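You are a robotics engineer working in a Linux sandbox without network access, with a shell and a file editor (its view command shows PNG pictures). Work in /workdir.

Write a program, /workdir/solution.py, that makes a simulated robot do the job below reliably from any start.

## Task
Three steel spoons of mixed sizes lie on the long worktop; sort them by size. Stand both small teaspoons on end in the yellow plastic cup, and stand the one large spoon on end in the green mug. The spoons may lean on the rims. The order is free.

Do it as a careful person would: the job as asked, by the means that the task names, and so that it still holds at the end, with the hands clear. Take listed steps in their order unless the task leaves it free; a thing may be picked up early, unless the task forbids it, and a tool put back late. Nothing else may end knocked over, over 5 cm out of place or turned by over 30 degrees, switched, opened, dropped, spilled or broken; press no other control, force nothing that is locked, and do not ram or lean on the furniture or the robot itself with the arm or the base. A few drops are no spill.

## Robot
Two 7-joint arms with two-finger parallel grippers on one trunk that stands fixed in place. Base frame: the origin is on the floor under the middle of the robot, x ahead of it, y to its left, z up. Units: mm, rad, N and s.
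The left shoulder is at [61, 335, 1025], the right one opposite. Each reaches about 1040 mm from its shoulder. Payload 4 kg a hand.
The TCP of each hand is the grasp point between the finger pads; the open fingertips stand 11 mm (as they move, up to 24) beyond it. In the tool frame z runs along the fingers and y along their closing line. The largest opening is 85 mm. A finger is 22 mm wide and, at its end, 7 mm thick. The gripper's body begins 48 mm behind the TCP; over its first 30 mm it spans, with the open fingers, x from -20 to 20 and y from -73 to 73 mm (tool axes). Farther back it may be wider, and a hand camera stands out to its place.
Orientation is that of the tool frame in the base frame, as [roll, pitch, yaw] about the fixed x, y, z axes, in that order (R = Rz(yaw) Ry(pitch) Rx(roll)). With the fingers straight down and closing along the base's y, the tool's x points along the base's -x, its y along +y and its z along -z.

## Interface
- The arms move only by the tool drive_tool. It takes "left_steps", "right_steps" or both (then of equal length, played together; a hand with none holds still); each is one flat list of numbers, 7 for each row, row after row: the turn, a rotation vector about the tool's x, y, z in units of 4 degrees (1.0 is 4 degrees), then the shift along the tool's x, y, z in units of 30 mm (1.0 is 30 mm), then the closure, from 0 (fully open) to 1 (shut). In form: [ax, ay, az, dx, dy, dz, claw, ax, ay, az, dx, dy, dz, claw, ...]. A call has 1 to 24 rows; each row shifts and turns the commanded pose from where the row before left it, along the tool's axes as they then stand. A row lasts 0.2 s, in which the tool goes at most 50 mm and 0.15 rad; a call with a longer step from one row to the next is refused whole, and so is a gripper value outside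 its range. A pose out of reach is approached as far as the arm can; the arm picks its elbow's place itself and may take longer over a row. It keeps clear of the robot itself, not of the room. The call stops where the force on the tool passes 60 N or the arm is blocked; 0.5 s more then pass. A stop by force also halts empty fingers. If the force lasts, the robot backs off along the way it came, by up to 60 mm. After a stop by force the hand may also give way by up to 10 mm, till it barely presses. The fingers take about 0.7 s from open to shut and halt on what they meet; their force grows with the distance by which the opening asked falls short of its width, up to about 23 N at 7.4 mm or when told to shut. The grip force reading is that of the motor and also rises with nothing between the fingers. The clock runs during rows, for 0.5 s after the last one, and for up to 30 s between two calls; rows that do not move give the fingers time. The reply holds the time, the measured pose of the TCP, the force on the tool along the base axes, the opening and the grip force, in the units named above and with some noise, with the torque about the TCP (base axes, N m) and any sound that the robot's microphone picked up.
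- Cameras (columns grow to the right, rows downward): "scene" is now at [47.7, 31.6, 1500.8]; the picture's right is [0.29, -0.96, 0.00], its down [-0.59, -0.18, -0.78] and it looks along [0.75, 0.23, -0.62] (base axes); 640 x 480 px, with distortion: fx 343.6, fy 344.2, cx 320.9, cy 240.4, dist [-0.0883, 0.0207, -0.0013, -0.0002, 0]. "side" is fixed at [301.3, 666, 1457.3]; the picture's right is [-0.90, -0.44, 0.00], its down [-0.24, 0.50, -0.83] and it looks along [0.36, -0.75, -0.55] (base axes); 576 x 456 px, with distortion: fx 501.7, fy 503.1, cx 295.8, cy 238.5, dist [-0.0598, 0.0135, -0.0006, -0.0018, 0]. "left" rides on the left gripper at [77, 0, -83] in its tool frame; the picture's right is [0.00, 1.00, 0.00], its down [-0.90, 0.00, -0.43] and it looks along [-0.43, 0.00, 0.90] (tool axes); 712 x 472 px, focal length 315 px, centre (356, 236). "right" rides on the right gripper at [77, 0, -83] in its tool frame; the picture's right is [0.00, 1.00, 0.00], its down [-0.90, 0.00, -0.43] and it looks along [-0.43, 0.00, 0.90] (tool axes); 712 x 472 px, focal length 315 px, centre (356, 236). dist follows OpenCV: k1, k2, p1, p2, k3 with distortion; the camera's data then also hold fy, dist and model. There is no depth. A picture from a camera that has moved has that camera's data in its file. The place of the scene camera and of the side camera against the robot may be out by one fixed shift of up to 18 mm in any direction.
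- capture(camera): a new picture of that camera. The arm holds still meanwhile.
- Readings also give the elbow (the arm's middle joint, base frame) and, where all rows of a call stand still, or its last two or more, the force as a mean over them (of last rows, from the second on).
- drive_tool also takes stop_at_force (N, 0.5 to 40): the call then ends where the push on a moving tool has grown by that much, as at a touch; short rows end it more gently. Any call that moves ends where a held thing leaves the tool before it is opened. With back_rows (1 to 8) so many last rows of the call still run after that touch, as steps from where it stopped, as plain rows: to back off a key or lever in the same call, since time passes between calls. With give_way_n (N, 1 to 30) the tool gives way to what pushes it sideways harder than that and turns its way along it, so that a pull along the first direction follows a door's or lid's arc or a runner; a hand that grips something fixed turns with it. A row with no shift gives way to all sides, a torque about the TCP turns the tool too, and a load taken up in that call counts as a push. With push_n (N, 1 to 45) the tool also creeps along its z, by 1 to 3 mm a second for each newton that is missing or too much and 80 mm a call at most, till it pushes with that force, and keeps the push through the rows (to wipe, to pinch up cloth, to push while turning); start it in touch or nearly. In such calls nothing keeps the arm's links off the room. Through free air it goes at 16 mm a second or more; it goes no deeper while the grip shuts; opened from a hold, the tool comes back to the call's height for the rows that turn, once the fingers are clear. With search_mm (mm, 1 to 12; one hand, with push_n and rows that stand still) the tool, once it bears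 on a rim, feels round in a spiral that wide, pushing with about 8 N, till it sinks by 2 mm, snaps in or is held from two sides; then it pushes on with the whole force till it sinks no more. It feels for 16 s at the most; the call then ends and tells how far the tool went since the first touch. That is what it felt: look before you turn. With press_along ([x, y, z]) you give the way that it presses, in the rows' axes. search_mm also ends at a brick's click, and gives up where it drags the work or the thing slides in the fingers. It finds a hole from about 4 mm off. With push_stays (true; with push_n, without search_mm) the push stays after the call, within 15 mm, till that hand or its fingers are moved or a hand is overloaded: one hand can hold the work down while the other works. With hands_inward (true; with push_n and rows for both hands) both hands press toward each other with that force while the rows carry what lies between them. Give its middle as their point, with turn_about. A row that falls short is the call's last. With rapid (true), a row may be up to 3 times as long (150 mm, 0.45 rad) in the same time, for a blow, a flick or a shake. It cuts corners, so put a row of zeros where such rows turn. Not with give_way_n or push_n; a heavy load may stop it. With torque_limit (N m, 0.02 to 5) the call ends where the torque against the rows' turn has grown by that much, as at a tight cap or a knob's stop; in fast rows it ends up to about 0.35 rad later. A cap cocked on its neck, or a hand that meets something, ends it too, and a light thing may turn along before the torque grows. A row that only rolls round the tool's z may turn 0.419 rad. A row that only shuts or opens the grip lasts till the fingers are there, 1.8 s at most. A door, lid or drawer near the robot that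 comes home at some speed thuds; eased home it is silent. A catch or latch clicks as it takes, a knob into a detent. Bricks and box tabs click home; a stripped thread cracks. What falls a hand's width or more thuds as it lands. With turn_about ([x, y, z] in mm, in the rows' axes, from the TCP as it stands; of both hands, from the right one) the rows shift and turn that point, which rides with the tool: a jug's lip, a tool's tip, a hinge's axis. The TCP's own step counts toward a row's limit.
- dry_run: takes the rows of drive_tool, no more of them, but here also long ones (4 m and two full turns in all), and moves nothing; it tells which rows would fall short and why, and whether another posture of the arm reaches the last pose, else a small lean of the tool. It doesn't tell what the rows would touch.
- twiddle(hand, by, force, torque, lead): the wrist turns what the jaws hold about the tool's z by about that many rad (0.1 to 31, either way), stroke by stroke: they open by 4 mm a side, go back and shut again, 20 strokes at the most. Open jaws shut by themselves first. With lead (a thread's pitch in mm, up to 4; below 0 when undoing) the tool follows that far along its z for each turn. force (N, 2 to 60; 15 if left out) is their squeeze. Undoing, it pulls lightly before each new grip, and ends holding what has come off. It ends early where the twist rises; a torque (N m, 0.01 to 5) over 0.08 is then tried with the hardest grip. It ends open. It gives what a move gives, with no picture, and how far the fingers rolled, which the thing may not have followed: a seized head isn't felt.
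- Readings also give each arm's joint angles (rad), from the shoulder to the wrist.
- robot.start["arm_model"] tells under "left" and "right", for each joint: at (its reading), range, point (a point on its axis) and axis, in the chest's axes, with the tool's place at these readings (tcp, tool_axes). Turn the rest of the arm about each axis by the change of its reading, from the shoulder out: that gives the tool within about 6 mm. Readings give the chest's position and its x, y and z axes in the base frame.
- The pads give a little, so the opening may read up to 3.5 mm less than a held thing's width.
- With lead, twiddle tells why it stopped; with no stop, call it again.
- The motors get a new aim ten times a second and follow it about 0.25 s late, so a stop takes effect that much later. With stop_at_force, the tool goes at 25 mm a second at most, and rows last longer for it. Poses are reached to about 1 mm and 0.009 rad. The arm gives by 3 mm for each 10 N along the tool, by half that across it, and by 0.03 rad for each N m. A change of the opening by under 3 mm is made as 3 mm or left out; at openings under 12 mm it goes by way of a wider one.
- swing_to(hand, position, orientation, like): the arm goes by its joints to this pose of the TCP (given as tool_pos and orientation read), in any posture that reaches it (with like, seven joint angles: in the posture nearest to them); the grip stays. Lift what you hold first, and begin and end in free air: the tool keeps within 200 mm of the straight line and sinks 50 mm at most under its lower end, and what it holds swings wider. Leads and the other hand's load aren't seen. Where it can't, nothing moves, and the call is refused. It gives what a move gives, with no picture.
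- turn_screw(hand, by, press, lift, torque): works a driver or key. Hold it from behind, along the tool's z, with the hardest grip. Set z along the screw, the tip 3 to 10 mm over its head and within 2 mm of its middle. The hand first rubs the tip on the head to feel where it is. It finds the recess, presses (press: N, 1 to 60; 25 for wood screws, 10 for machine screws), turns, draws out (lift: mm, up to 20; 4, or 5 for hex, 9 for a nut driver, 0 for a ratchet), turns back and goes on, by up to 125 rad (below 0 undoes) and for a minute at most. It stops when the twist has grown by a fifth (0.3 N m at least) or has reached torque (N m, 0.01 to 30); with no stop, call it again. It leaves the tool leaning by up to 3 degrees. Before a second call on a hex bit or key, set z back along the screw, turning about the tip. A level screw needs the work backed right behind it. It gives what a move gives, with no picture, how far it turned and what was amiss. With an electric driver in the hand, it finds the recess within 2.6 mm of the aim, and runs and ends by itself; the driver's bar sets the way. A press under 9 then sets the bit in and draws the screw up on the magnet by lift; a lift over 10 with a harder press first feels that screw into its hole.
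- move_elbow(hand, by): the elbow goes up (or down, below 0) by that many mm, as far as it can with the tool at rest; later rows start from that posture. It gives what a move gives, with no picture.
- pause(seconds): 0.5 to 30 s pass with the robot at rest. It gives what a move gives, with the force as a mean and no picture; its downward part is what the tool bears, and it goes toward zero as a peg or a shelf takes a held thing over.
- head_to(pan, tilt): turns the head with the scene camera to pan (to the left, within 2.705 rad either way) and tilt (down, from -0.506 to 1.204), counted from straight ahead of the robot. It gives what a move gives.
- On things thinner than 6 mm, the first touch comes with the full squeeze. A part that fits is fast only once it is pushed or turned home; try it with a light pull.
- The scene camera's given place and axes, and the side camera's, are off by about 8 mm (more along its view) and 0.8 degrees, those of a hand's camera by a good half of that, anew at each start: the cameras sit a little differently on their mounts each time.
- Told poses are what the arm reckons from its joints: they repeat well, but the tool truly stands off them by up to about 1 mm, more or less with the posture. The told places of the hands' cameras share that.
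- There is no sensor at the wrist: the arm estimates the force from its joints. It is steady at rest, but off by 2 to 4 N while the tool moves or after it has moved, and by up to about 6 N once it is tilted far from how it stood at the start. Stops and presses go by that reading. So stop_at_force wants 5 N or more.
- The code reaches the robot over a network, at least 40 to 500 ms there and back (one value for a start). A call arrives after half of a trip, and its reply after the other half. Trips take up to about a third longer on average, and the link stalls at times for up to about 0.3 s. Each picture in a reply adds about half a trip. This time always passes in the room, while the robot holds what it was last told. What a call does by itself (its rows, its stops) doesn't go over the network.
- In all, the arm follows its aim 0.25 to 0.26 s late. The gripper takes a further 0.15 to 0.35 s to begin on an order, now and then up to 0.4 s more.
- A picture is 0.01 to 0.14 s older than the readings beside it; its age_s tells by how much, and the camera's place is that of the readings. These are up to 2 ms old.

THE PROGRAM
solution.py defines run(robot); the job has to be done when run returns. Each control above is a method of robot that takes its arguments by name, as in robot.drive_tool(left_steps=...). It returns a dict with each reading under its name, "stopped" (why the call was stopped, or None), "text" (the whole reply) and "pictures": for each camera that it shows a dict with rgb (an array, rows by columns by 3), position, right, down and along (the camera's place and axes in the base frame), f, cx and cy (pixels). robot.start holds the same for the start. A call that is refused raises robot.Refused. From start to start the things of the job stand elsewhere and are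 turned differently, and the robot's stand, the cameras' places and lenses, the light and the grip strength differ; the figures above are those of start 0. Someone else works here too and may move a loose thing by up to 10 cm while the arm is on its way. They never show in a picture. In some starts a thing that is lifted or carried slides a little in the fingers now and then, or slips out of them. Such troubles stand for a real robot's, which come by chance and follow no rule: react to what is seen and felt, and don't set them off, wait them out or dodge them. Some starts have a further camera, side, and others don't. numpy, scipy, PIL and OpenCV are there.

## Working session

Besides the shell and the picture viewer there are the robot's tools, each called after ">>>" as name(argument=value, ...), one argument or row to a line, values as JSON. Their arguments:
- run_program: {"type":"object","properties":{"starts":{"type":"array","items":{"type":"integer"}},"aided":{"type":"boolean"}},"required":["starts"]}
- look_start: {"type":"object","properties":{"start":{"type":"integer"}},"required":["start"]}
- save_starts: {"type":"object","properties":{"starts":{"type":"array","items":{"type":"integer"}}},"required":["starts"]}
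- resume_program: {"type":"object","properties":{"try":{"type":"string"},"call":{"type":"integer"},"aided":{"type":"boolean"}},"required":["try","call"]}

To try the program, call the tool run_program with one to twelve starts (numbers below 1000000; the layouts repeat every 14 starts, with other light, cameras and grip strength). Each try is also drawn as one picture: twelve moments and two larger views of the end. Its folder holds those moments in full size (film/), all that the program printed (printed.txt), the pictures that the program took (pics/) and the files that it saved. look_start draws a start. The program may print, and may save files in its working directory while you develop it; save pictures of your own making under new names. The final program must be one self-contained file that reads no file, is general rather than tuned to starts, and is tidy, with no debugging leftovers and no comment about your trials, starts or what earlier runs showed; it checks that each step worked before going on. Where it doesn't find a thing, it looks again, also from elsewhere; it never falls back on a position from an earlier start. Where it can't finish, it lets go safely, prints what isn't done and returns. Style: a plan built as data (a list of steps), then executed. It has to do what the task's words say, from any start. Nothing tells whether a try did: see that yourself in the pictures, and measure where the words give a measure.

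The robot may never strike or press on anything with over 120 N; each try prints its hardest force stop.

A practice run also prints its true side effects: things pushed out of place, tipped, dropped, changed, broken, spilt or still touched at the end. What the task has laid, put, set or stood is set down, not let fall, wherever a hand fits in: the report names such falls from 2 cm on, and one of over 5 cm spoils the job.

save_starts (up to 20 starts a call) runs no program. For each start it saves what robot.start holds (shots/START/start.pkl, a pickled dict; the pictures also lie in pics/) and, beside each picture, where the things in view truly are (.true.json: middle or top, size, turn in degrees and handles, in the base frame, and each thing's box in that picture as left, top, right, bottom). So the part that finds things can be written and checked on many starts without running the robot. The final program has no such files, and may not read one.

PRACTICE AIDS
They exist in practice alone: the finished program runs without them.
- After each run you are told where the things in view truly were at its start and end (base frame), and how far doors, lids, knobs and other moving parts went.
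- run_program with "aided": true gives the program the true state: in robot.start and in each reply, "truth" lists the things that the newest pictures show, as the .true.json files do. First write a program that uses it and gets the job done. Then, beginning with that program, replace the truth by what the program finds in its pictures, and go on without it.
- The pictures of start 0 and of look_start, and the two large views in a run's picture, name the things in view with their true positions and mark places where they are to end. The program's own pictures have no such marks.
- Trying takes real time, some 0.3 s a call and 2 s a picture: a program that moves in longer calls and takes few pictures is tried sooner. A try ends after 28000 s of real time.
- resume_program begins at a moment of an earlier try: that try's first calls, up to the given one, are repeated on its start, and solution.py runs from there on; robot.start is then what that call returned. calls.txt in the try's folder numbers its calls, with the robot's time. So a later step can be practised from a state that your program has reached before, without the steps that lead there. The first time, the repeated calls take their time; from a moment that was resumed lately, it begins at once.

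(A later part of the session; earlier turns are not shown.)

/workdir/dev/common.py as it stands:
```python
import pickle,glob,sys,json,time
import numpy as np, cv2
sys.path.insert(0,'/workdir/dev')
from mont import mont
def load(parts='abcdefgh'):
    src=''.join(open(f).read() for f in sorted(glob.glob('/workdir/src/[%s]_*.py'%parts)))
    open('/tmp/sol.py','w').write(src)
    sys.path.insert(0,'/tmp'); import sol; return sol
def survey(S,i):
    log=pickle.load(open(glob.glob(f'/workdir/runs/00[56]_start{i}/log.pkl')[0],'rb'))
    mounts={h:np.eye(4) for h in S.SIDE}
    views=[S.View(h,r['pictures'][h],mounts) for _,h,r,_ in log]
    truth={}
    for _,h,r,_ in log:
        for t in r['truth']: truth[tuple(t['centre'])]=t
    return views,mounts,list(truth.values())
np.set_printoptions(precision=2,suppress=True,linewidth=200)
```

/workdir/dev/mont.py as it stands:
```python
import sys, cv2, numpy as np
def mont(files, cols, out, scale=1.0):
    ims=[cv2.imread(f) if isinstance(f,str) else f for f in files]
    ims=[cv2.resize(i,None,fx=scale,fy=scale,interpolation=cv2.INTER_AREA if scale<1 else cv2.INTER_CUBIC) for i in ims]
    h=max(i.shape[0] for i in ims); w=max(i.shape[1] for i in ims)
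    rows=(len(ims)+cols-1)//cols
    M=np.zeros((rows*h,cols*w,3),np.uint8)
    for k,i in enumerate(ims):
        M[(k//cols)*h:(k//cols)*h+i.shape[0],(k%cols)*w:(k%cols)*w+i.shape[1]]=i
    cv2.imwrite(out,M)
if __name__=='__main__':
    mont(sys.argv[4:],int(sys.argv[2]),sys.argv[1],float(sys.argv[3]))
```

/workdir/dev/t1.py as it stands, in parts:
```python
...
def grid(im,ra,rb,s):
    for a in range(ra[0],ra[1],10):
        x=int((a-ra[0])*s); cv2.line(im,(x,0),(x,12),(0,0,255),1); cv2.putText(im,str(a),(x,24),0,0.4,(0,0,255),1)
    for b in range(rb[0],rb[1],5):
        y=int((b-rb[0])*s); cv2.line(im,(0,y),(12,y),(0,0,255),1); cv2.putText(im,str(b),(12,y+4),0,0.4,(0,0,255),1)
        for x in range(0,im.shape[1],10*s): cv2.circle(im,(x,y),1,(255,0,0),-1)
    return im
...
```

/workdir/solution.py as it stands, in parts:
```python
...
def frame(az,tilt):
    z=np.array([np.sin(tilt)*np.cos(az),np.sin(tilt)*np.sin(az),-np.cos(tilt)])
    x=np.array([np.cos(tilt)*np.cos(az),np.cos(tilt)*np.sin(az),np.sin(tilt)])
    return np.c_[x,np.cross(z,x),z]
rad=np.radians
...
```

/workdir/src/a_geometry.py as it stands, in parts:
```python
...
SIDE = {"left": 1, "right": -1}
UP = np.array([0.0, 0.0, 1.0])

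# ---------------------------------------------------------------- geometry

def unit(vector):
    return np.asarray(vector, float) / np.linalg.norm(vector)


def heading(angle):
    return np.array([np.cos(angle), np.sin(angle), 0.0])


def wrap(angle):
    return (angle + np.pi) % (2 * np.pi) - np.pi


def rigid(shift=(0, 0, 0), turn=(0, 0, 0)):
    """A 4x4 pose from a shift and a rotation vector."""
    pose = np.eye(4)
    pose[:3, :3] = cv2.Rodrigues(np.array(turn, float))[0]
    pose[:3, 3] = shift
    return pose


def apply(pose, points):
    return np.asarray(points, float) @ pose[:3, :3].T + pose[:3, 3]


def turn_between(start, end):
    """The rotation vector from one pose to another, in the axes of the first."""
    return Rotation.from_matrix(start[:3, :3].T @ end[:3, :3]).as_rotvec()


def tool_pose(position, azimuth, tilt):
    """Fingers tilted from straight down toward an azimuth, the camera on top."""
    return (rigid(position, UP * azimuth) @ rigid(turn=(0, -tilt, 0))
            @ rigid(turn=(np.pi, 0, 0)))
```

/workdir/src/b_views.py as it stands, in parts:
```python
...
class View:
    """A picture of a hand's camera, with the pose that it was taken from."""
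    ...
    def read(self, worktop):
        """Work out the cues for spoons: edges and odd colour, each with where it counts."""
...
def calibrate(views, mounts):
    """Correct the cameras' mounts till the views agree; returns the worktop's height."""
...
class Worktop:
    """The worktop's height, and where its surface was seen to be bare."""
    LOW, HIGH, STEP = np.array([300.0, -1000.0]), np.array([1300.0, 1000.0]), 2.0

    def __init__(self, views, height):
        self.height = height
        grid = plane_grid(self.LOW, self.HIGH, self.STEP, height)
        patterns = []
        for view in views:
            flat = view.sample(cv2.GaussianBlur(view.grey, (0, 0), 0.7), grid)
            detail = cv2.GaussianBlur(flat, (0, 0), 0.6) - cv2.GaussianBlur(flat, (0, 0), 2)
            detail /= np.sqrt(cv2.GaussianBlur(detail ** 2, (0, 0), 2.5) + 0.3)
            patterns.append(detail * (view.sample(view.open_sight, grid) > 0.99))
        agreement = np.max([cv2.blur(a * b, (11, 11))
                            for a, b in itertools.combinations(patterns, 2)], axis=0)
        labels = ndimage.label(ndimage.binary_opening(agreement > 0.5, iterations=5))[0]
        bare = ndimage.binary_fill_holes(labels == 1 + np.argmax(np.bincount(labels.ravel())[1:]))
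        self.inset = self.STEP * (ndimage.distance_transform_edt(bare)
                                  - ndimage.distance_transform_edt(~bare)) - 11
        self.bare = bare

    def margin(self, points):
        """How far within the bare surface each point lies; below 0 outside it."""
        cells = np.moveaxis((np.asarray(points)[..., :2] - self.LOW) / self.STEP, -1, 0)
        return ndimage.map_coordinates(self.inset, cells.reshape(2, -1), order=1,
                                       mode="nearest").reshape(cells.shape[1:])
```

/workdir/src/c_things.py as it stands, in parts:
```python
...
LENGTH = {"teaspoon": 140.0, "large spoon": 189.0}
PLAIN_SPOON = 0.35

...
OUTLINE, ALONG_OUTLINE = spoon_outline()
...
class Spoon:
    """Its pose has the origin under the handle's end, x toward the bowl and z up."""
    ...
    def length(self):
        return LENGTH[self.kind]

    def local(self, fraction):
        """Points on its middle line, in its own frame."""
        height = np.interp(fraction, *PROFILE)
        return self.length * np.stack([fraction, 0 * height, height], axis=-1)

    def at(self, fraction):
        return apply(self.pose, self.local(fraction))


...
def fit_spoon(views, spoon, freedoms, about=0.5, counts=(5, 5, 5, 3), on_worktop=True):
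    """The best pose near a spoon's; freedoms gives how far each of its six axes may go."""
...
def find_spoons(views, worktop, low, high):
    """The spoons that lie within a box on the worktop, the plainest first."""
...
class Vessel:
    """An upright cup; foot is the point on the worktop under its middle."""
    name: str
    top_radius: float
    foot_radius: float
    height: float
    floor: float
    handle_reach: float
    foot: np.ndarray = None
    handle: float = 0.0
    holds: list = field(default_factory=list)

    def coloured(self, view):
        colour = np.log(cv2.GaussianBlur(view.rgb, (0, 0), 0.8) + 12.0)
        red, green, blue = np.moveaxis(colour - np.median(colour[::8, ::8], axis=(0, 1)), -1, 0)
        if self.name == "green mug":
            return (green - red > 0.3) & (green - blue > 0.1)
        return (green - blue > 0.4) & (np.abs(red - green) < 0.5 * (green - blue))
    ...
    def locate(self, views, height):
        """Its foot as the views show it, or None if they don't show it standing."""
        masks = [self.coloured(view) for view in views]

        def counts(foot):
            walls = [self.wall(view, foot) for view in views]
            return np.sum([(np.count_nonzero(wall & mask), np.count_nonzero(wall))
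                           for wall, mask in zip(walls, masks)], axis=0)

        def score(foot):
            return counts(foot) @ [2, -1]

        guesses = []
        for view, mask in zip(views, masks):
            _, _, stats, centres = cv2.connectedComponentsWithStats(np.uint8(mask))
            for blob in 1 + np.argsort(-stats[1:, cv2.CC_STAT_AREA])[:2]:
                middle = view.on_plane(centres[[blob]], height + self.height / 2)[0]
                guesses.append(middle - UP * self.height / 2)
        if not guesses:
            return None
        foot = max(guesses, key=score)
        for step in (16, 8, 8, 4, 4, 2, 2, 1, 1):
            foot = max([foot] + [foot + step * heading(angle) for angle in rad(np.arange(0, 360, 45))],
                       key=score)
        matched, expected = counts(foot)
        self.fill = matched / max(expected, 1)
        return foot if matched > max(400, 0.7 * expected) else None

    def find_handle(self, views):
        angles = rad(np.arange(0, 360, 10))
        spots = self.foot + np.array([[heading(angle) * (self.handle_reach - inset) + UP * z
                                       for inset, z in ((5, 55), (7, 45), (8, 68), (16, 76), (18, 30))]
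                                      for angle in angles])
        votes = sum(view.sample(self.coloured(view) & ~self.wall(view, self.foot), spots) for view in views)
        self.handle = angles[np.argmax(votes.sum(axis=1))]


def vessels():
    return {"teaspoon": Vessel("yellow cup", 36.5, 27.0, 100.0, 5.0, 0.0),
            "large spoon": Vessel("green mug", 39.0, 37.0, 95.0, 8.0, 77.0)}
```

```bash
cd /workdir; python3 - <<'E'
s=open('src/c_things.py').read()
s=s.replace('36.5, 27.0, 100.0, 5.0, 0.0','35.8, 26.7, 100.0, 5.0, 0.0').replace('39.0, 37.0, 95.0, 8.0, 77.0','38.2, 35.2, 95.0, 8.0, 77.0')
s=s.replace("        self.fill = matched / max(expected, 1)\n","").replace("PLAIN_SPOON = 0.35","PLAIN_SPOON = 0.55")
s=s.replace('''def vessels():''','''    def gap(self, points):
        """Each point's distance from it, its handle and the spoons that stand in it."""
        offset = points - self.foot
        radial, over = np.hypot(offset[..., 0], offset[..., 1]), offset[..., 2] - self.height
        gaps = [np.hypot(np.maximum(radial - self.top_radius, 0), np.maximum(over, 0))]
        if self.handle_reach:
            ear = heading(self.handle) * (self.handle_reach - 18) + UP * np.clip(offset[..., 2:], 35, 65)
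            gaps.append(np.linalg.norm(offset - ear, axis=-1) - 20)
        if self.holds:
            gaps.append(np.hypot(np.maximum(radial - self.top_radius - 0.55 * self.stick_out, 0),
                                 np.maximum(over - self.stick_out, 0)))
        return np.min(gaps, axis=0)


def vessels():''').replace('''votes.sum(axis=1))]


    def gap''','''votes.sum(axis=1))]

    def gap''')
s=s.replace("    handle_reach: float\n","    handle_reach: float\n    stick_out: float\n").replace("5.0, 0.0)","5.0, 0.0, 40.0)").replace("8.0, 77.0)","8.0, 77.0, 85.0)")
open('src/c_things.py','w').write(s)
s=open('src/a_geometry.py').read()
s=s.replace('''

# ---------------------------------------------------------------- geometry''','''

class Trouble(Exception):
    """A step did not work."""


# ---------------------------------------------------------------- geometry''')
s+='''

def shifted(pose, shift):
    return rigid(shift) @ pose


def glide(start, end, step=20.0, turn=0.1, long_way=False):
    """Poses on a straight line; the fingers swing the short way and roll either way round."""
    target = start[:3, :3].T @ end[:3, 2]
    axis = np.cross(UP, target)
    swing = axis / (np.linalg.norm(axis) + 1e-12) * np.arccos(np.clip(target[2], -1, 1))
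    roll = turn_between(start @ rigid(turn=swing), end)[2]
    if long_way:
        roll -= 2 * np.pi * np.sign(roll)
    shift = end[:3, 3] - start[:3, 3]
    count = int(max(np.linalg.norm(shift) / step, np.hypot(np.linalg.norm(swing), roll) / turn)) + 1
    return [shifted(start, shift * part) @ rigid(turn=swing * part) @ rigid(turn=UP * roll * part)
            for part in np.arange(1, count + 1) / count]


def through(poses, step=20.0, turn=0.1):
    """The poses on straight lines from the first of these through the others."""
    return [pose for start, end in zip(poses, poses[1:]) for pose in glide(start, end, step, turn)]
'''
open('src/a_geometry.py','w').write(s)
s=open('src/b_views.py').read()
s=s.replace('''        self.bare = bare
''','''        cells = grid[self.inset > 0]
        self.span = np.percentile(cells[:, 1], [0.1, 99.9])
        front = np.percentile(cells[:, 0], 1)
        self.elbow_room = self.STEP * ndimage.distance_transform_edt(bare | (grid[..., 0] < front + 60))
''')
a=s.index('    def margin(self')
s=s[:a]+'''    def lookup(self, chart, points):
        cells = np.moveaxis((np.asarray(points)[..., :2] - self.LOW) / self.STEP, -1, 0)
        return ndimage.map_coordinates(chart, cells.reshape(2, -1), order=1,
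                                       mode="nearest").reshape(cells.shape[1:])

    def margin(self, points):
        """How far within the bare surface each point lies; below 0 outside it."""
        return self.lookup(self.inset, points)

    def gap(self, points):
        """Each point's distance from the unknown things behind and beside the bare surface."""
        clutter = np.hypot(self.lookup(self.elbow_room, points),
                           np.maximum(points[..., 2] - self.height - self.CLUTTER_HEIGHT, 0))
        return np.min([clutter, points[..., 1] - self.span[0], self.span[1] - points[..., 1]], axis=0)
'''
s=s.replace("np.array([1300.0, 1000.0]), 2.0\n","np.array([1300.0, 1000.0]), 2.0\n    CLUTTER_HEIGHT = 170.0\n")
open('src/b_views.py','w').write(s)
E
cat > src/d_arm.py <<'E'


# ---------------------------------------------------------------- arms

FULL_OPENING = 85.0
FINGERTIP, FINGER_HALF_WIDTH = 24.0, 11.0
WRIST = np.array([0.0, 0.0, -310.0])
# Balls that cover a hand: x, y, z in the tool frame, and the radius. The fingers come first.
HAND_BALLS = np.array([
    (0, 14, 13, 12), (0, -14, 13, 12), (0, 20, -22, 20), (0, -20, -22, 20),
    (0, 40, -62, 25), (0, -40, -62, 25), (0, 0, -100, 45), (77, 0, -83, 26), (50, 0, -112, 25),
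    (55, 25, -158, 35), (55, -25, -158, 35), (-45, 0, -125, 28),
    (0, 0, -170, 48), (0, 0, -235, 48), (0, 0, -310, 55)], float)
FINGER_BALLS = 4


class Arm:
    """One arm: its kinematics, its moves and its camera."""

    def __init__(self, robot, hand, readings, mounts):
        self.robot, self.hand, self.readings, self.mounts = robot, hand, readings, mounts
        model = robot.start["arm_model"][hand]
        chest = rigid(robot.start["chest position"])
        chest[:3, :3] = np.transpose(robot.start["chest axes"])
        self.rest = np.array(model["at"])
        self.limits = np.transpose(model["range"]) + [[0.05], [-0.05]]
        self.points = apply(chest, model["point"])
        self.axes = np.array([unit(chest[:3, :3] @ axis) for axis in model["axis"]])
        self.tool = chest @ rigid(model["tcp"])
        self.tool[:3, :3] = chest[:3, :3] @ np.transpose(model["tool_axes"])
        self.shoulder = self.points[1]
        self.opening = FULL_OPENING

    @property
    def pose(self):
        turn = Rotation.from_euler("xyz", self.readings[self.hand + "_orientation"])
        return rigid(self.readings[self.hand + "_tool_pos"], turn.as_rotvec())

    @property
    def joints(self):
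        return np.array(self.readings[self.hand + "_joint angles"])

    @property
    def width(self):
        return self.readings[self.hand + "_gripper_width"]

    def chain(self, joints):
        """The tool's pose at these joint angles, with each joint's place and axis."""
        moved, points, axes = np.eye(4), [], []
        for point, axis, angle in zip(self.points, self.axes, joints - self.rest):
            points.append(apply(moved, point))
            axes.append(moved[:3, :3] @ axis)
            link = rigid(point, axis * angle)
            link[:3, 3] -= link[:3, :3] @ point
            moved = moved @ link
        return moved @ self.tool, np.array(points), np.array(axes)

    def stretch(self, pose):
        return np.linalg.norm(apply(pose, WRIST) - self.shoulder)

    def reaches(self, poses, spare=0.0):
        return all(330 < self.stretch(pose) < 725 - spare for pose in poses)

    def posture(self, pose):
        """Joint angles with the elbow up that reach a pose, or None."""
        x, y, _ = apply(pose, WRIST) - self.shoulder
        bearing = np.arctan2(y, x)
        roll = wrap(np.arctan2(pose[1, 0], pose[0, 0]) - bearing)
        side = SIDE[self.hand]
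        joints = np.array([-side * bearing, 0.7, 0, 1.1, 0, 1.0, -side * roll])
        for _ in range(60):
            now, points, axes = self.chain(joints)
            error = np.r_[(pose[:3, 3] - now[:3, 3]) / 300, now[:3, :3] @ turn_between(now, pose)]
            if np.linalg.norm(error) < 1e-3:
                return joints
            jacobian = np.c_[np.cross(axes, now[:3, 3] - points) / 300, axes].T
            change = jacobian.T @ np.linalg.solve(jacobian @ jacobian.T + 1e-3 * np.eye(6), error)
            joints = np.clip(joints + change * min(1, 0.3 / np.abs(change).max()), *self.limits)
        return None

    def command(self, control, **arguments):
        """Run a control and keep its readings; returns why it stopped, or None."""
        try:
            reply = control(**arguments)
        except self.robot.Refused as refusal:
            raise Trouble(f"a move of the {self.hand} arm was refused: {refusal}") from None
        self.readings.update(reply)
        return reply["stopped"]

    def swing(self, pose, joints):
        angles = Rotation.from_matrix(pose[:3, :3]).as_euler("xyz")
        stopped = self.command(self.robot.swing_to, hand=self.hand, position=pose[:3, 3].tolist(),
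                               orientation=angles.tolist(), like=joints.tolist())
        self.check_arrival(pose, stopped)

    def rows(self, poses):
        closure = 1 - self.opening / FULL_OPENING
        rows = [[*turn_between(start, end) / rad(4), *(np.linalg.inv(start) @ end)[:3, 3] / 30, closure]
                for start, end in zip([self.pose, *poses], poses)]
        return {self.hand + "_steps": np.ravel(rows).tolist()}

    def can_follow(self, poses):
        """Whether the robot's own trial finds each of these poses in reach from where it is."""
        some = poses[::-(len(poses) // 24 + 1)][::-1]
        try:
            return "fall short" not in self.robot.dry_run(**self.rows(some))["text"]
        except self.robot.Refused:
            return False

    def follow(self, poses):
        for first in range(0, len(poses), 24):
            part = poses[first:first + 24]
            self.check_arrival(part[-1], self.command(self.robot.drive_tool, **self.rows(part)))

    def move(self, *poses, step=20.0):
        self.follow(through([self.pose, *poses], step))

    def feel(self, pose, step, force):
        """Move slowly toward a pose, at most till something is touched; returns the way left."""
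        step = max(step, np.linalg.norm(pose[:3, 3] - self.pose[:3, 3]) / 23)
        self.command(self.robot.drive_tool, stop_at_force=force, **self.rows(glide(self.pose, pose, step)))
        return np.linalg.norm(pose[:3, 3] - self.pose[:3, 3])

    def check_arrival(self, pose, stopped):
        if stopped:
            raise Trouble(f"the {self.hand} arm was stopped: {stopped}")
        if (np.linalg.norm(pose[:3, 3] - self.pose[:3, 3]) > 8
                or np.linalg.norm(turn_between(pose, self.pose)) > 0.06):
            raise Trouble(f"the {self.hand} arm fell short")

    def grip(self, opening):
        self.opening = opening
        self.command(self.robot.drive_tool, **self.rows([self.pose] * 2))

    def look(self):
        picture = self.robot.capture(camera=self.hand)["pictures"][self.hand]
        return View(self.hand, picture, self.mounts)
E
cat > src/e_planner.py <<'E'


# ---------------------------------------------------------------- planning

PICK_OPENING = 24.0
# Where the fingers' rear corner meets the handle, as a fraction of the spoon's length.
STAND_GRIP = {"teaspoon": 0.23, "large spoon": 0.34}
SHIFT_GRIP = 0.5


@dataclass
class Grip:
    """A way to take a lying spoon: the tool's pose in the spoon's frame."""
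    arm: Arm
    spoon: Spoon
    hold: np.ndarray

    @property
    def pose(self):
        return self.spoon.pose @ self.hold

    def raised(self, height):
        """The pose over the grip, drawn toward the shoulder to stay in reach."""
        inward = unit((self.arm.shoulder - self.pose[:3, 3]) * [1, 1, 0])
        return shifted(self.pose, UP * height + inward * 0.42 * max(0, height - 30))


def hold_on(spoon, fraction, tilt, roll=0.0):
    """The tool over a spoon's handle, its lowest finger corner on the worktop.

    A tilt above 0 points the fingers toward the bowl; the camera is always on top.
    """
    hold = rigid(turn=(roll, 0, 0)) @ tool_pose((0, 0, 0), 0 if tilt >= 0 else np.pi, abs(tilt))
    corner = apply(hold, (-FINGER_HALF_WIDTH, 0, FINGERTIP))
    lift = abs(np.sin(roll)) * (PICK_OPENING / 2 + 7)
    return shifted(hold, [fraction * spoon.length, 0, lift] - corner)


class Planner:
    """Chooses grips and ways that are in reach and keep clear of everything known."""

    def __init__(self, arms, worktop, vessels, lying):
        self.arms, self.worktop, self.vessels, self.lying = arms, worktop, vessels, lying

    def clear(self, arm, poses, target=None, entering=None, held=None):
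        """Whether the hand, and a spoon held in it, keep clear along these poses."""
        balls = np.array([apply(pose, HAND_BALLS[:, :3]) for pose in poses])
        body, radii = np.s_[FINGER_BALLS:], HAND_BALLS[:, 3]
        gaps = [balls[:, body, 2] - self.worktop.height - radii[body],
                self.worktop.gap(balls[:, body]) - radii[body]]
        gaps += [vessel.gap(balls) - radii for vessel in self.vessels.values() if vessel is not entering]
        if entering:
            gaps.append(entering.gap(balls[:, body]) - radii[body] + entering.stick_out * bool(entering.holds))
        for other in self.arms.values():
            if other is not arm:
                parked = apply(parking(other.hand), HAND_BALLS[:, :3])
                gaps.append(np.linalg.norm(balls[:, :, None] - parked, axis=-1) - radii[:, None] - radii - 20)
        others = [apply(spoon.pose, spoon.length * OUTLINE[::3])
                  for spoon in self.lying if spoon is not target]
        gaps += [cdist(outline, balls.reshape(-1, 3)) - np.tile(radii, len(poses)) + 4 for outline in others]
        if held is not None:
            spoon = np.vstack([apply(pose @ held.pose, held.length * OUTLINE[::4]) for pose in poses])
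            gaps += [vessel.gap(spoon) for vessel in self.vessels.values() if vessel is not entering]
            gaps += [cdist(outline, spoon) + 4 for outline in others]
        return min(gap.min() for gap in gaps) > 6

    def workable(self, grip, target, spare=0.0):
        approach = [grip.raised(height) for height in (0, 30, 70, 120, 210)]
        return (grip.arm.reaches(approach, spare) and self.clear(grip.arm, approach, target)
                and grip.arm.posture(approach[-1]) is not None)

    def standing_poses(self, arm, held):
        """Tool poses that stand a held spoon in its vessel, each with the pose over the rim."""
        vessel = self.vessels[held.kind]
        x, y, _ = vessel.foot - arm.shoulder
        crowded = bool(vessel.holds)
        for turn in rad([0, 15, -15, 30, -30, 45, -45, 60, -60]):
            azimuth = np.arctan2(y, x) + turn
            if any(abs(wrap(azimuth - leaning)) > rad(110) for leaning in vessel.holds):
                continue
            tip = vessel.foot + UP * (vessel.floor + 5 + 4 * crowded) - heading(azimuth) * (9 + 3 * crowded)
            upright = rigid(tip, UP * (azimuth + np.pi)) @ rigid(turn=(0, rad(90 - 14), 0))
            standing = upright @ rigid(-held.local(1.0)) @ np.linalg.inv(held.pose)
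            over = shifted(standing, UP * (vessel.height + 8) + heading(azimuth) * 4)
            if (arm.reaches([standing, over])
                    and self.clear(arm, [standing, over], entering=vessel, target=held)):
                yield azimuth, over, standing

    def stand_grips(self, spoon, target, tilts=(20, 15, 26, 32, 10), spare=0.0):
        """Grips from which a spoon can be stood in its vessel, the best first."""
        for tilt in rad(tilts):
            hold = hold_on(spoon, STAND_GRIP[spoon.kind], tilt)
            held = Spoon(spoon.kind, np.linalg.inv(hold))
            for arm in sorted(self.arms.values(), key=lambda arm: arm.stretch(spoon.pose @ hold)):
                grip = Grip(arm, spoon, hold)
                if self.workable(grip, target, spare) and any(self.standing_poses(arm, held)):
                    yield grip

    def carries(self, arm, start, held, target):
        """Ways for a lifted spoon to just before its vessel, turning upright over the worktop."""
        vessel = self.vessels[held.kind]
        inward = unit((arm.shoulder - start[:3, 3]) * [1, 1, 0])
        for rise, back, extra in ((30, 0, 10), (90, 0, 10), (110, 30, 50), (170, 60, 90)):
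            raised = shifted(start, UP * rise + inward * back)
            for azimuth, over, _ in self.standing_poses(arm, held):
                before = shifted(over, UP * (extra + 30 * bool(vessel.holds)) - heading(azimuth) * 45)
                for long_way in (False, True):
                    turn = glide(raised, before, long_way=long_way)
                    way = glide(start, raised) + turn
                    tips = np.array([apply(pose, held.at(1.0)) for pose in turn])
                    if (len(turn) < 50 and arm.reaches(way) and self.clear(arm, way, target, held=held)
                            and tips[:, 2].min() > self.worktop.height + 25):
                        yield way

    def shift_grips(self, spoon):
        """Grips by the middle of the handle, for a spoon that has to be laid anew first."""
        leans = sorted(itertools.product(range(-45, 46, 9), (0, 8, -8, 16, -16, 24, -24)),
                       key=lambda lean: abs(lean[0]) + 3 * abs(lean[1]))
        for tilt, roll in rad(leans):
            hold = hold_on(spoon, SHIFT_GRIP + 0.1 * (tilt < 0), tilt, roll)
            for arm in self.arms.values():
                if self.workable(Grip(arm, spoon, hold), spoon, spare=6):
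                    yield Grip(arm, spoon, hold)

    def shifts(self, grip):
        """Ways to carry a spoon low over the worktop to where it can be taken to be stood."""
        spoon = grip.spoon
        middle = spoon.at(0.5)
        moves = sorted(itertools.product(range(-150, 91, 30), range(-240, 241, 40), range(-160, 161, 16)),
                       key=lambda move: np.hypot(*move[:2]) + 1.2 * abs(move[2]))
        for dx, dy, turn in moves:
            def moved(part):
                return (rigid(middle + part * np.array([dx, dy, 0]), UP * rad(turn) * part)
                        @ rigid(-middle) @ spoon.pose)
            laid = Grip(grip.arm, Spoon(spoon.kind, moved(1.0)), grip.hold)
            if not (grip.arm.reaches([laid.pose, laid.raised(120)], 6) and self.free_place(laid.spoon, spoon)
                    and any(self.stand_grips(laid.spoon, spoon, tilts=(20,), spare=20))):
                continue
            way = [shifted(moved(part) @ grip.hold, UP * 30) for part in np.linspace(0, 1, 13)]
            held = Spoon(spoon.kind, np.linalg.inv(grip.hold))
            if (grip.arm.reaches(way) and self.clear(grip.arm, way, spoon, held=held)
                    and self.clear(grip.arm, [laid.raised(height) for height in (0, 60, 120, 210)], spoon)):
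                yield way, laid

    def free_place(self, laid, target):
        line = laid.at(np.linspace(0, 1, 8))
        return (self.worktop.margin(line).min() > 40
                and all(vessel.gap(line).min() > 40 for vessel in self.vessels.values())
                and all(cdist(line, other.at(np.linspace(0, 1, 12))).min() > 50
                        for other in self.lying if other is not target))
E
cat > src/f_job.py <<'E'


# ---------------------------------------------------------------- the job

# Poses of the left hand (x, y, z, azimuth, tilt); the right hand's are their mirror images.
PARKING = (560, 370, 1080, -20, 55)
SURVEY = [(660, 400, 1060, 25, 26), (690, 290, 1050, -10, 20), (660, 160, 1060, -50, 28),
          (740, 50, 1060, 5, 38), PARKING]
WORK_AREA = (500, -750), (1100, 750)


def station(hand, x, y, z, azimuth, tilt):
    return tool_pose((x, y * SIDE[hand], z), rad(azimuth) * SIDE[hand], rad(tilt))


def parking(hand):
    return station(hand, *PARKING)


class Job:
    """What is known of the room, and the steps that the plan is made of."""

    def __init__(self, robot):
        readings, self.mounts = dict(robot.start), {hand: np.eye(4) for hand in SIDE}
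        self.arms = {hand: Arm(robot, hand, readings, self.mounts) for hand in SIDE}
        self.vessels, self.lying = vessels(), []
        self.worktop = self.planner = self.held = None

    def travel(self, arm, pose):
        joints = arm.posture(pose)
        if joints is None:
            raise Trouble("a pose is out of reach")
        arm.swing(pose, joints)

    def park(self, *arms):
        for arm in arms or self.arms.values():
            if np.abs(arm.pose - parking(arm.hand)).max() > 5:
                self.travel(arm, parking(arm.hand))

    def survey(self):
        self.park()
        views = []
        for arm in self.arms.values():
            for spot in SURVEY:
                self.travel(arm, station(arm.hand, *spot))
                views.append(arm.look())
        if self.worktop is None:
            self.worktop = Worktop(views, calibrate(views, self.mounts))
            self.planner = Planner(self.arms, self.worktop, self.vessels, self.lying)
        for vessel in self.vessels.values():
            vessel.foot = vessel.locate(views, self.worktop.height)
            if vessel.handle_reach:
                vessel.find_handle(views)
        self.lying[:] = [spoon for spoon in find_spoons([view.read(self.worktop) for view in views], self.worktop, *WORK_AREA)
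                         if spoon.score > 0.63]
        print("SURVEY", [(s.kind, s.at(0.5).round(), round(s.score, 2)) for s in self.lying])

    def aim(self, grip, height):
        """Go over the spoon and look whether it still lies as expected."""
        grip.arm.move(grip.raised(height))
        view = grip.arm.look().read(self.worktop)
        seen = fit_spoon([view], grip.spoon, (6, 5, 0, 0, 0, 0.06))
        print("AIM", height, round(seen.score, 2), (seen.at(0.5) - grip.spoon.at(0.5)).round(1))
        if seen.score < 0.55:
            raise Trouble("the spoon is no longer where it was")
        grip.spoon.pose = seen.pose

    def approach(self, grip):
        self.park(*(arm for arm in self.arms.values() if arm is not grip.arm))
        self.travel(grip.arm, grip.raised(210))
        grip.arm.grip(PICK_OPENING)

    def take(self, grip):
        arm = grip.arm
        arm.move(grip.raised(5), step=5)
        left = arm.feel(shifted(grip.pose, -3 * UP), 1.0, 6)
        if left > 6:
            raise Trouble("a finger met something above the worktop")
        arm.grip(0)
        print("TAKE", round(left, 1), arm.width)
        if arm.width < 1:
            raise Trouble("the fingers closed on nothing")
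        self.held = Spoon(grip.spoon.kind, np.linalg.inv(arm.pose) @ grip.spoon.pose)
        self.held.pose[1, 3] = 0
        arm.move(shifted(arm.pose, UP * 30), step=10)
        self.check_hold(arm)

    def check_hold(self, arm):
        view = arm.look().read(self.worktop)
        expected = Spoon(self.held.kind, arm.pose @ self.held.pose)
        seen = fit_spoon([view], expected, (8, 2, 4, 0, 0.15, 0.03), about=0.35, on_worktop=False)
        change = np.linalg.inv(expected.pose) @ seen.pose
        print("HOLD", arm.width, round(seen.score, 2), (seen.at(0.35) - expected.at(0.35)) @ expected.pose[:3, :3], np.degrees(turn_between(np.eye(4), change)))
        if arm.width < 1:
            raise Trouble("the spoon slipped out")

    def carry(self, grip):
        arm = grip.arm
        for n, way in enumerate(itertools.islice(self.planner.carries(arm, arm.pose, self.held, grip.spoon), 20)):
            if arm.can_follow(way):
                print("CARRY", n, len(way))
                arm.follow(way)
                return self.check_hold(arm)
        raise Trouble("no way to the vessel was found")

    def lower(self, grip):
        arm, vessel = grip.arm, self.vessels[grip.spoon.kind]
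        other = [a for a in self.arms.values() if a is not arm][0]
        foot = vessel.locate([other.look()], self.worktop.height)
        print("VESSEL", None if foot is None else (foot - vessel.foot).round(1))
        azimuth, over, standing = min(self.planner.standing_poses(arm, self.held),
                                      key=lambda option: np.linalg.norm(turn_between(arm.pose, option[1])))
        arm.move(over, step=12)
        arm.look()
        arm.move(shifted(standing, UP * 40), step=12)
        left = arm.feel(standing, 4, 7)
        print("LOWER", round(left, 1), np.degrees(azimuth).round(), arm.joints)
        other.look()
        arm.grip(20)
        self.held = None
        self.lying[:] = [spoon for spoon in self.lying if spoon is not grip.spoon]
        vessel.holds.append(azimuth)
        back = arm.pose @ rigid((0, 0, -70))
        arm.move(back, step=12)
        arm.move(shifted(back, UP * (self.worktop.height + 270 - back[2, 3]) - heading(azimuth) * 20))
        other.look()
        for tilt in (40, 55, 70):
            top = tool_pose(vessel.foot + UP * 250 - heading(azimuth) * 70, azimuth, rad(tilt))
            if arm.reaches([top]):
                self.travel(arm, top)
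                arm.look()
                break

    def shift(self, grip):
        arm = grip.arm
        for n, (way, laid) in enumerate(itertools.islice(self.planner.shifts(grip), 20)):
            if arm.can_follow(way):
                break
        else:
            raise Trouble("no place to lay the spoon was found")
        print("SHIFT", n, grip.spoon.at(0.5).round(), laid.spoon.at(0.5).round(), np.degrees(turn_between(grip.spoon.pose, laid.spoon.pose))[2].round())
        arm.move(*way)
        self.check_hold(arm)
        arm.move(laid.raised(8), step=10)
        left = arm.feel(shifted(laid.pose, -1 * UP), 1.5, 6)
        arm.grip(PICK_OPENING)
        self.held = None
        grip.spoon.pose = laid.spoon.pose
        self.aim(laid, 70)
        arm.move(laid.raised(210))

    def handling(self, kind):
        spoons = [spoon for spoon in self.lying if spoon.kind == kind]
        for spoon in spoons:
            for grip in self.planner.stand_grips(spoon, spoon):
                return grip, [self.carry, self.lower]
        for spoon in spoons:
            for grip in itertools.islice(self.planner.shift_grips(spoon), 8):
                if any(self.planner.shifts(grip)):
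                    return grip, [self.shift]
        raise Trouble("no grip")

    def stand(self, kind):
        before = len(self.vessels[kind].holds)
        for _ in range(6):
            grip, steps = self.handling(kind)
            print("PLAN", kind, grip.arm.hand, grip.spoon.at(0.5).round(), [s.__name__ for s in steps], np.degrees(np.arcsin(grip.hold[:2, 2])).round())
            try:
                self.approach(grip)
                self.aim(grip, 70)
                self.aim(grip, 18)
                self.take(grip)
                for step in steps:
                    step(grip)
            except Trouble as trouble:
                print("TROUBLE", trouble, grip.arm.width)
                grip.arm.look()
                grip.arm.grip(PICK_OPENING)
                self.held = None
                p = grip.arm.pose
                grip.arm.move(shifted(p, UP * max(0, self.worktop.height + 240 - p[2, 3]) + unit((grip.arm.shoulder - p[:3, 3]) * [1, 1, 0]) * 80))
                self.survey()
            if len(self.vessels[kind].holds) > before:
                return


def run(robot):
    job = Job(robot)
    job.survey()
    for kind in ("teaspoon", "teaspoon", "large spoon"):
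        job.stand(kind)
    job.park()
E
cat > dev/wrap.py <<'E'


_run = run
def run(robot):
    import pickle, sys, time, traceback
    np.set_printoptions(precision=1, suppress=True, linewidth=200)
    log = []
    class Spy:
        Refused = robot.Refused
        start = robot.start
        def __getattr__(self, name):
            def call(**kw):
                f = sys._getframe(1); stack = []; job = None
                while f:
                    if f.f_code.co_qualname.startswith('Job.'):
                        stack.append(f.f_code.co_name); job = f.f_locals.get('self', job)
                    f = f.f_back
                r = getattr(robot, name)(**kw)
                extra = {}
                if job is not None and name == 'capture':
                    extra = dict(mounts={k: v.copy() for k, v in job.mounts.items()}, height=job.worktop and job.worktop.height,
                                 held=job.held and (job.held.kind, job.held.pose.copy()), lying=[(s.kind, s.pose.copy()) for s in job.lying],
                                 feet={k: v.foot for k, v in job.vessels.items()}, holds={k: list(v.holds) for k, v in job.vessels.items()},
                                 poses={h: a.pose for h, a in job.arms.items()}, widths={h: a.width for h, a in job.arms.items()})
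                log.append(dict(name=name, kw=kw, reply=r, stack=stack, **extra))
                return r
            return call
    try:
        _run(Spy())
    finally:
        pickle.dump(log, open('log.pkl', 'wb'))
        print('\n' + '.' * 1500)
E
cat > dev/build.sh <<'E'
#!/bin/bash
cd /workdir
cat src/*.py > solution.py
[ "$1" = final ] || cat dev/wrap.py >> solution.py
python3 -c "import ast;ast.parse(open('solution.py').read())"
E
chmod +x dev/build.sh; dev/build.sh
cat > dev/t8.py <<'E'
from common import *
import itertools
S=load(); cal=pickle.load(open('/tmp/cal.pkl','rb'))
class R: pass
def setup(i):
    r=R(); r.start=pickle.load(open(f'shots/{i}/start.pkl','rb'))
    job=S.Job(r)
    views,mounts,truth=survey(S,i); z,m=cal[i]; mounts.update(m)
    job.worktop=S.Worktop(views,z); job.planner=S.Planner(job.arms,job.worktop,job.vessels,job.lying)
    for v in job.vessels.values():
        v.foot=v.locate(views,z)
        if v.handle_reach: v.find_handle(views)
    for t in truth:
        if 'spoon' in t['name']:
            k='teaspoon' if t['size'][0]<150 else 'large spoon'
            job.lying.append(S.Spoon(k,S.rigid([*t['centre'][:2],z],S.UP*np.radians(t['yaw']))@S.rigid((-S.LENGTH[k]/2,0,0))))
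    return job
if __name__=='__main__':
  for i in range(14):
    job=setup(i); o=f'{i} {job.worktop.span.round()}'
    for kind in ('teaspoon','teaspoon','large spoon'):
        for _ in range(3):
            t=time.time()
            try: g,steps=job.handling(kind)
            except S.Trouble as e: o+=' NOGRIP'; break
            o+=f' | {kind[:3]} {g.arm.hand[0]} {np.degrees(np.arcsin(g.hold[:2,2])).round().astype(int)}'
            if steps[0].__name__=='shift':
                way,laid=next(job.planner.shifts(g)); o+=f' shift {(laid.spoon.at(.5)-g.spoon.at(.5))[:2].round().astype(int)} {np.degrees(S.turn_between(g.spoon.pose,laid.spoon.pose))[2]:.0f} {time.time()-t:.0f}s'; g.spoon.pose=laid.spoon.pose
            else:
                held=S.Spoon(kind,np.linalg.inv(g.hold)); ways=list(itertools.islice(job.planner.carries(g.arm,g.raised(30),held,g.spoon),5))
                az=next(job.planner.standing_poses(g.arm,held))[0]
                o+=f' ways {len(ways)}'; job.lying[:]=[s for s in job.lying if s is not g.spoon]; job.vessels[kind].holds.append(az); break
    print(o)
E
python3 dev/t8.py
```

```text
0 [-690.  734.] | tea l [20  0] ways 5 | tea l [0 0] shift [0 0] 32 0s | tea l [20  0] ways 5 | lar r [-18   0] shift [ -30 -120] 16 0s | lar r [20  0] ways 5
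1 [-690.  718.] | tea r [20  0] ways 5 | tea l [0 0] shift [0 0] -64 0s | tea l [20  0] ways 5 | lar r [-18   0] shift [ -60 -160] 16 0s | lar r [20  0] ways 5
2 [-684.  684.] | tea l [20  0] ways 5 | tea r [20  0] ways 5 | lar r [-18   8] shift [-30   0] 16 0s | lar l [20  0] ways 5
3 [-688.  726.] | tea l [20  0] ways 5 | tea r [20  0] ways 5 | lar r [20  0] ways 5
4 [-640.  736.] | tea l [20  0] ways 5 | tea r [20  0] ways 5 | lar l [0 0] shift [-30   0] 0 0s | lar l [20  0] ways 5
5 [-736.  746.] | tea r [20  0] ways 5 | tea l [-9  0] shift [-30 120] -48 0s | tea l [20  0] ways 5 | lar r [20  0] ways 5
6 [-734.  726.] | tea l [-9  0] shift [-30   0] 80 0s | tea l [20  0] ways 5 | tea r [-9  0] shift [-60  40] -80 0s | tea r [20  0] ways 5 | lar r [20  0] ways 5
7 [-688.  728.] | tea l [20  0] ways 5 | tea r [-18   0] shift [-90   0] -64 0s | tea r [20  0] ways 5 | lar r [20  0] ways 5
8 [-686.  738.] | tea l [20  0] ways 5 | tea r [0 0] shift [0 0] -64 0s | tea r [20  0] ways 5 | lar r [0 0] shift [0 0] 32 0s | lar r [20  0] ways 5
9 [-638.  744.] | tea r [20  0] ways 5 | tea l [0 0] shift [0 0] 48 0s | tea l [20  0] ways 5 | lar l [20  0] ways 5
10 [-640.  728.] | tea l [20  0] ways 5 | tea l [-9  0] shift [0 0] -96 0s | tea l [20  0] ways 5 | lar l [0 8] shift [-30 -40] 0 0s | lar l [20  0] ways 5
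11 [-730.  716.] | tea l [0 0] shift [ 0 40] -80 0s | tea l [20  0] ways 5 NOGRIP | lar r [20  0] ways 5
12 [-640.  732.] | tea l [0 0] shift [0 0] -64 0s | tea l [20  0] ways 5 | tea r [0 0] shift [0 0] -64 0s | tea r [20  0] ways 5 | lar l [20  0] ways 5
13 [-690.  740.] | tea r [20  0] ways 5 | tea l [0 0] shift [0 0] 64 0s | tea l [20  0] ways 5 | lar l [-36   0] shift [-30   0] -16 0s | lar r [20  0] ways 5
```

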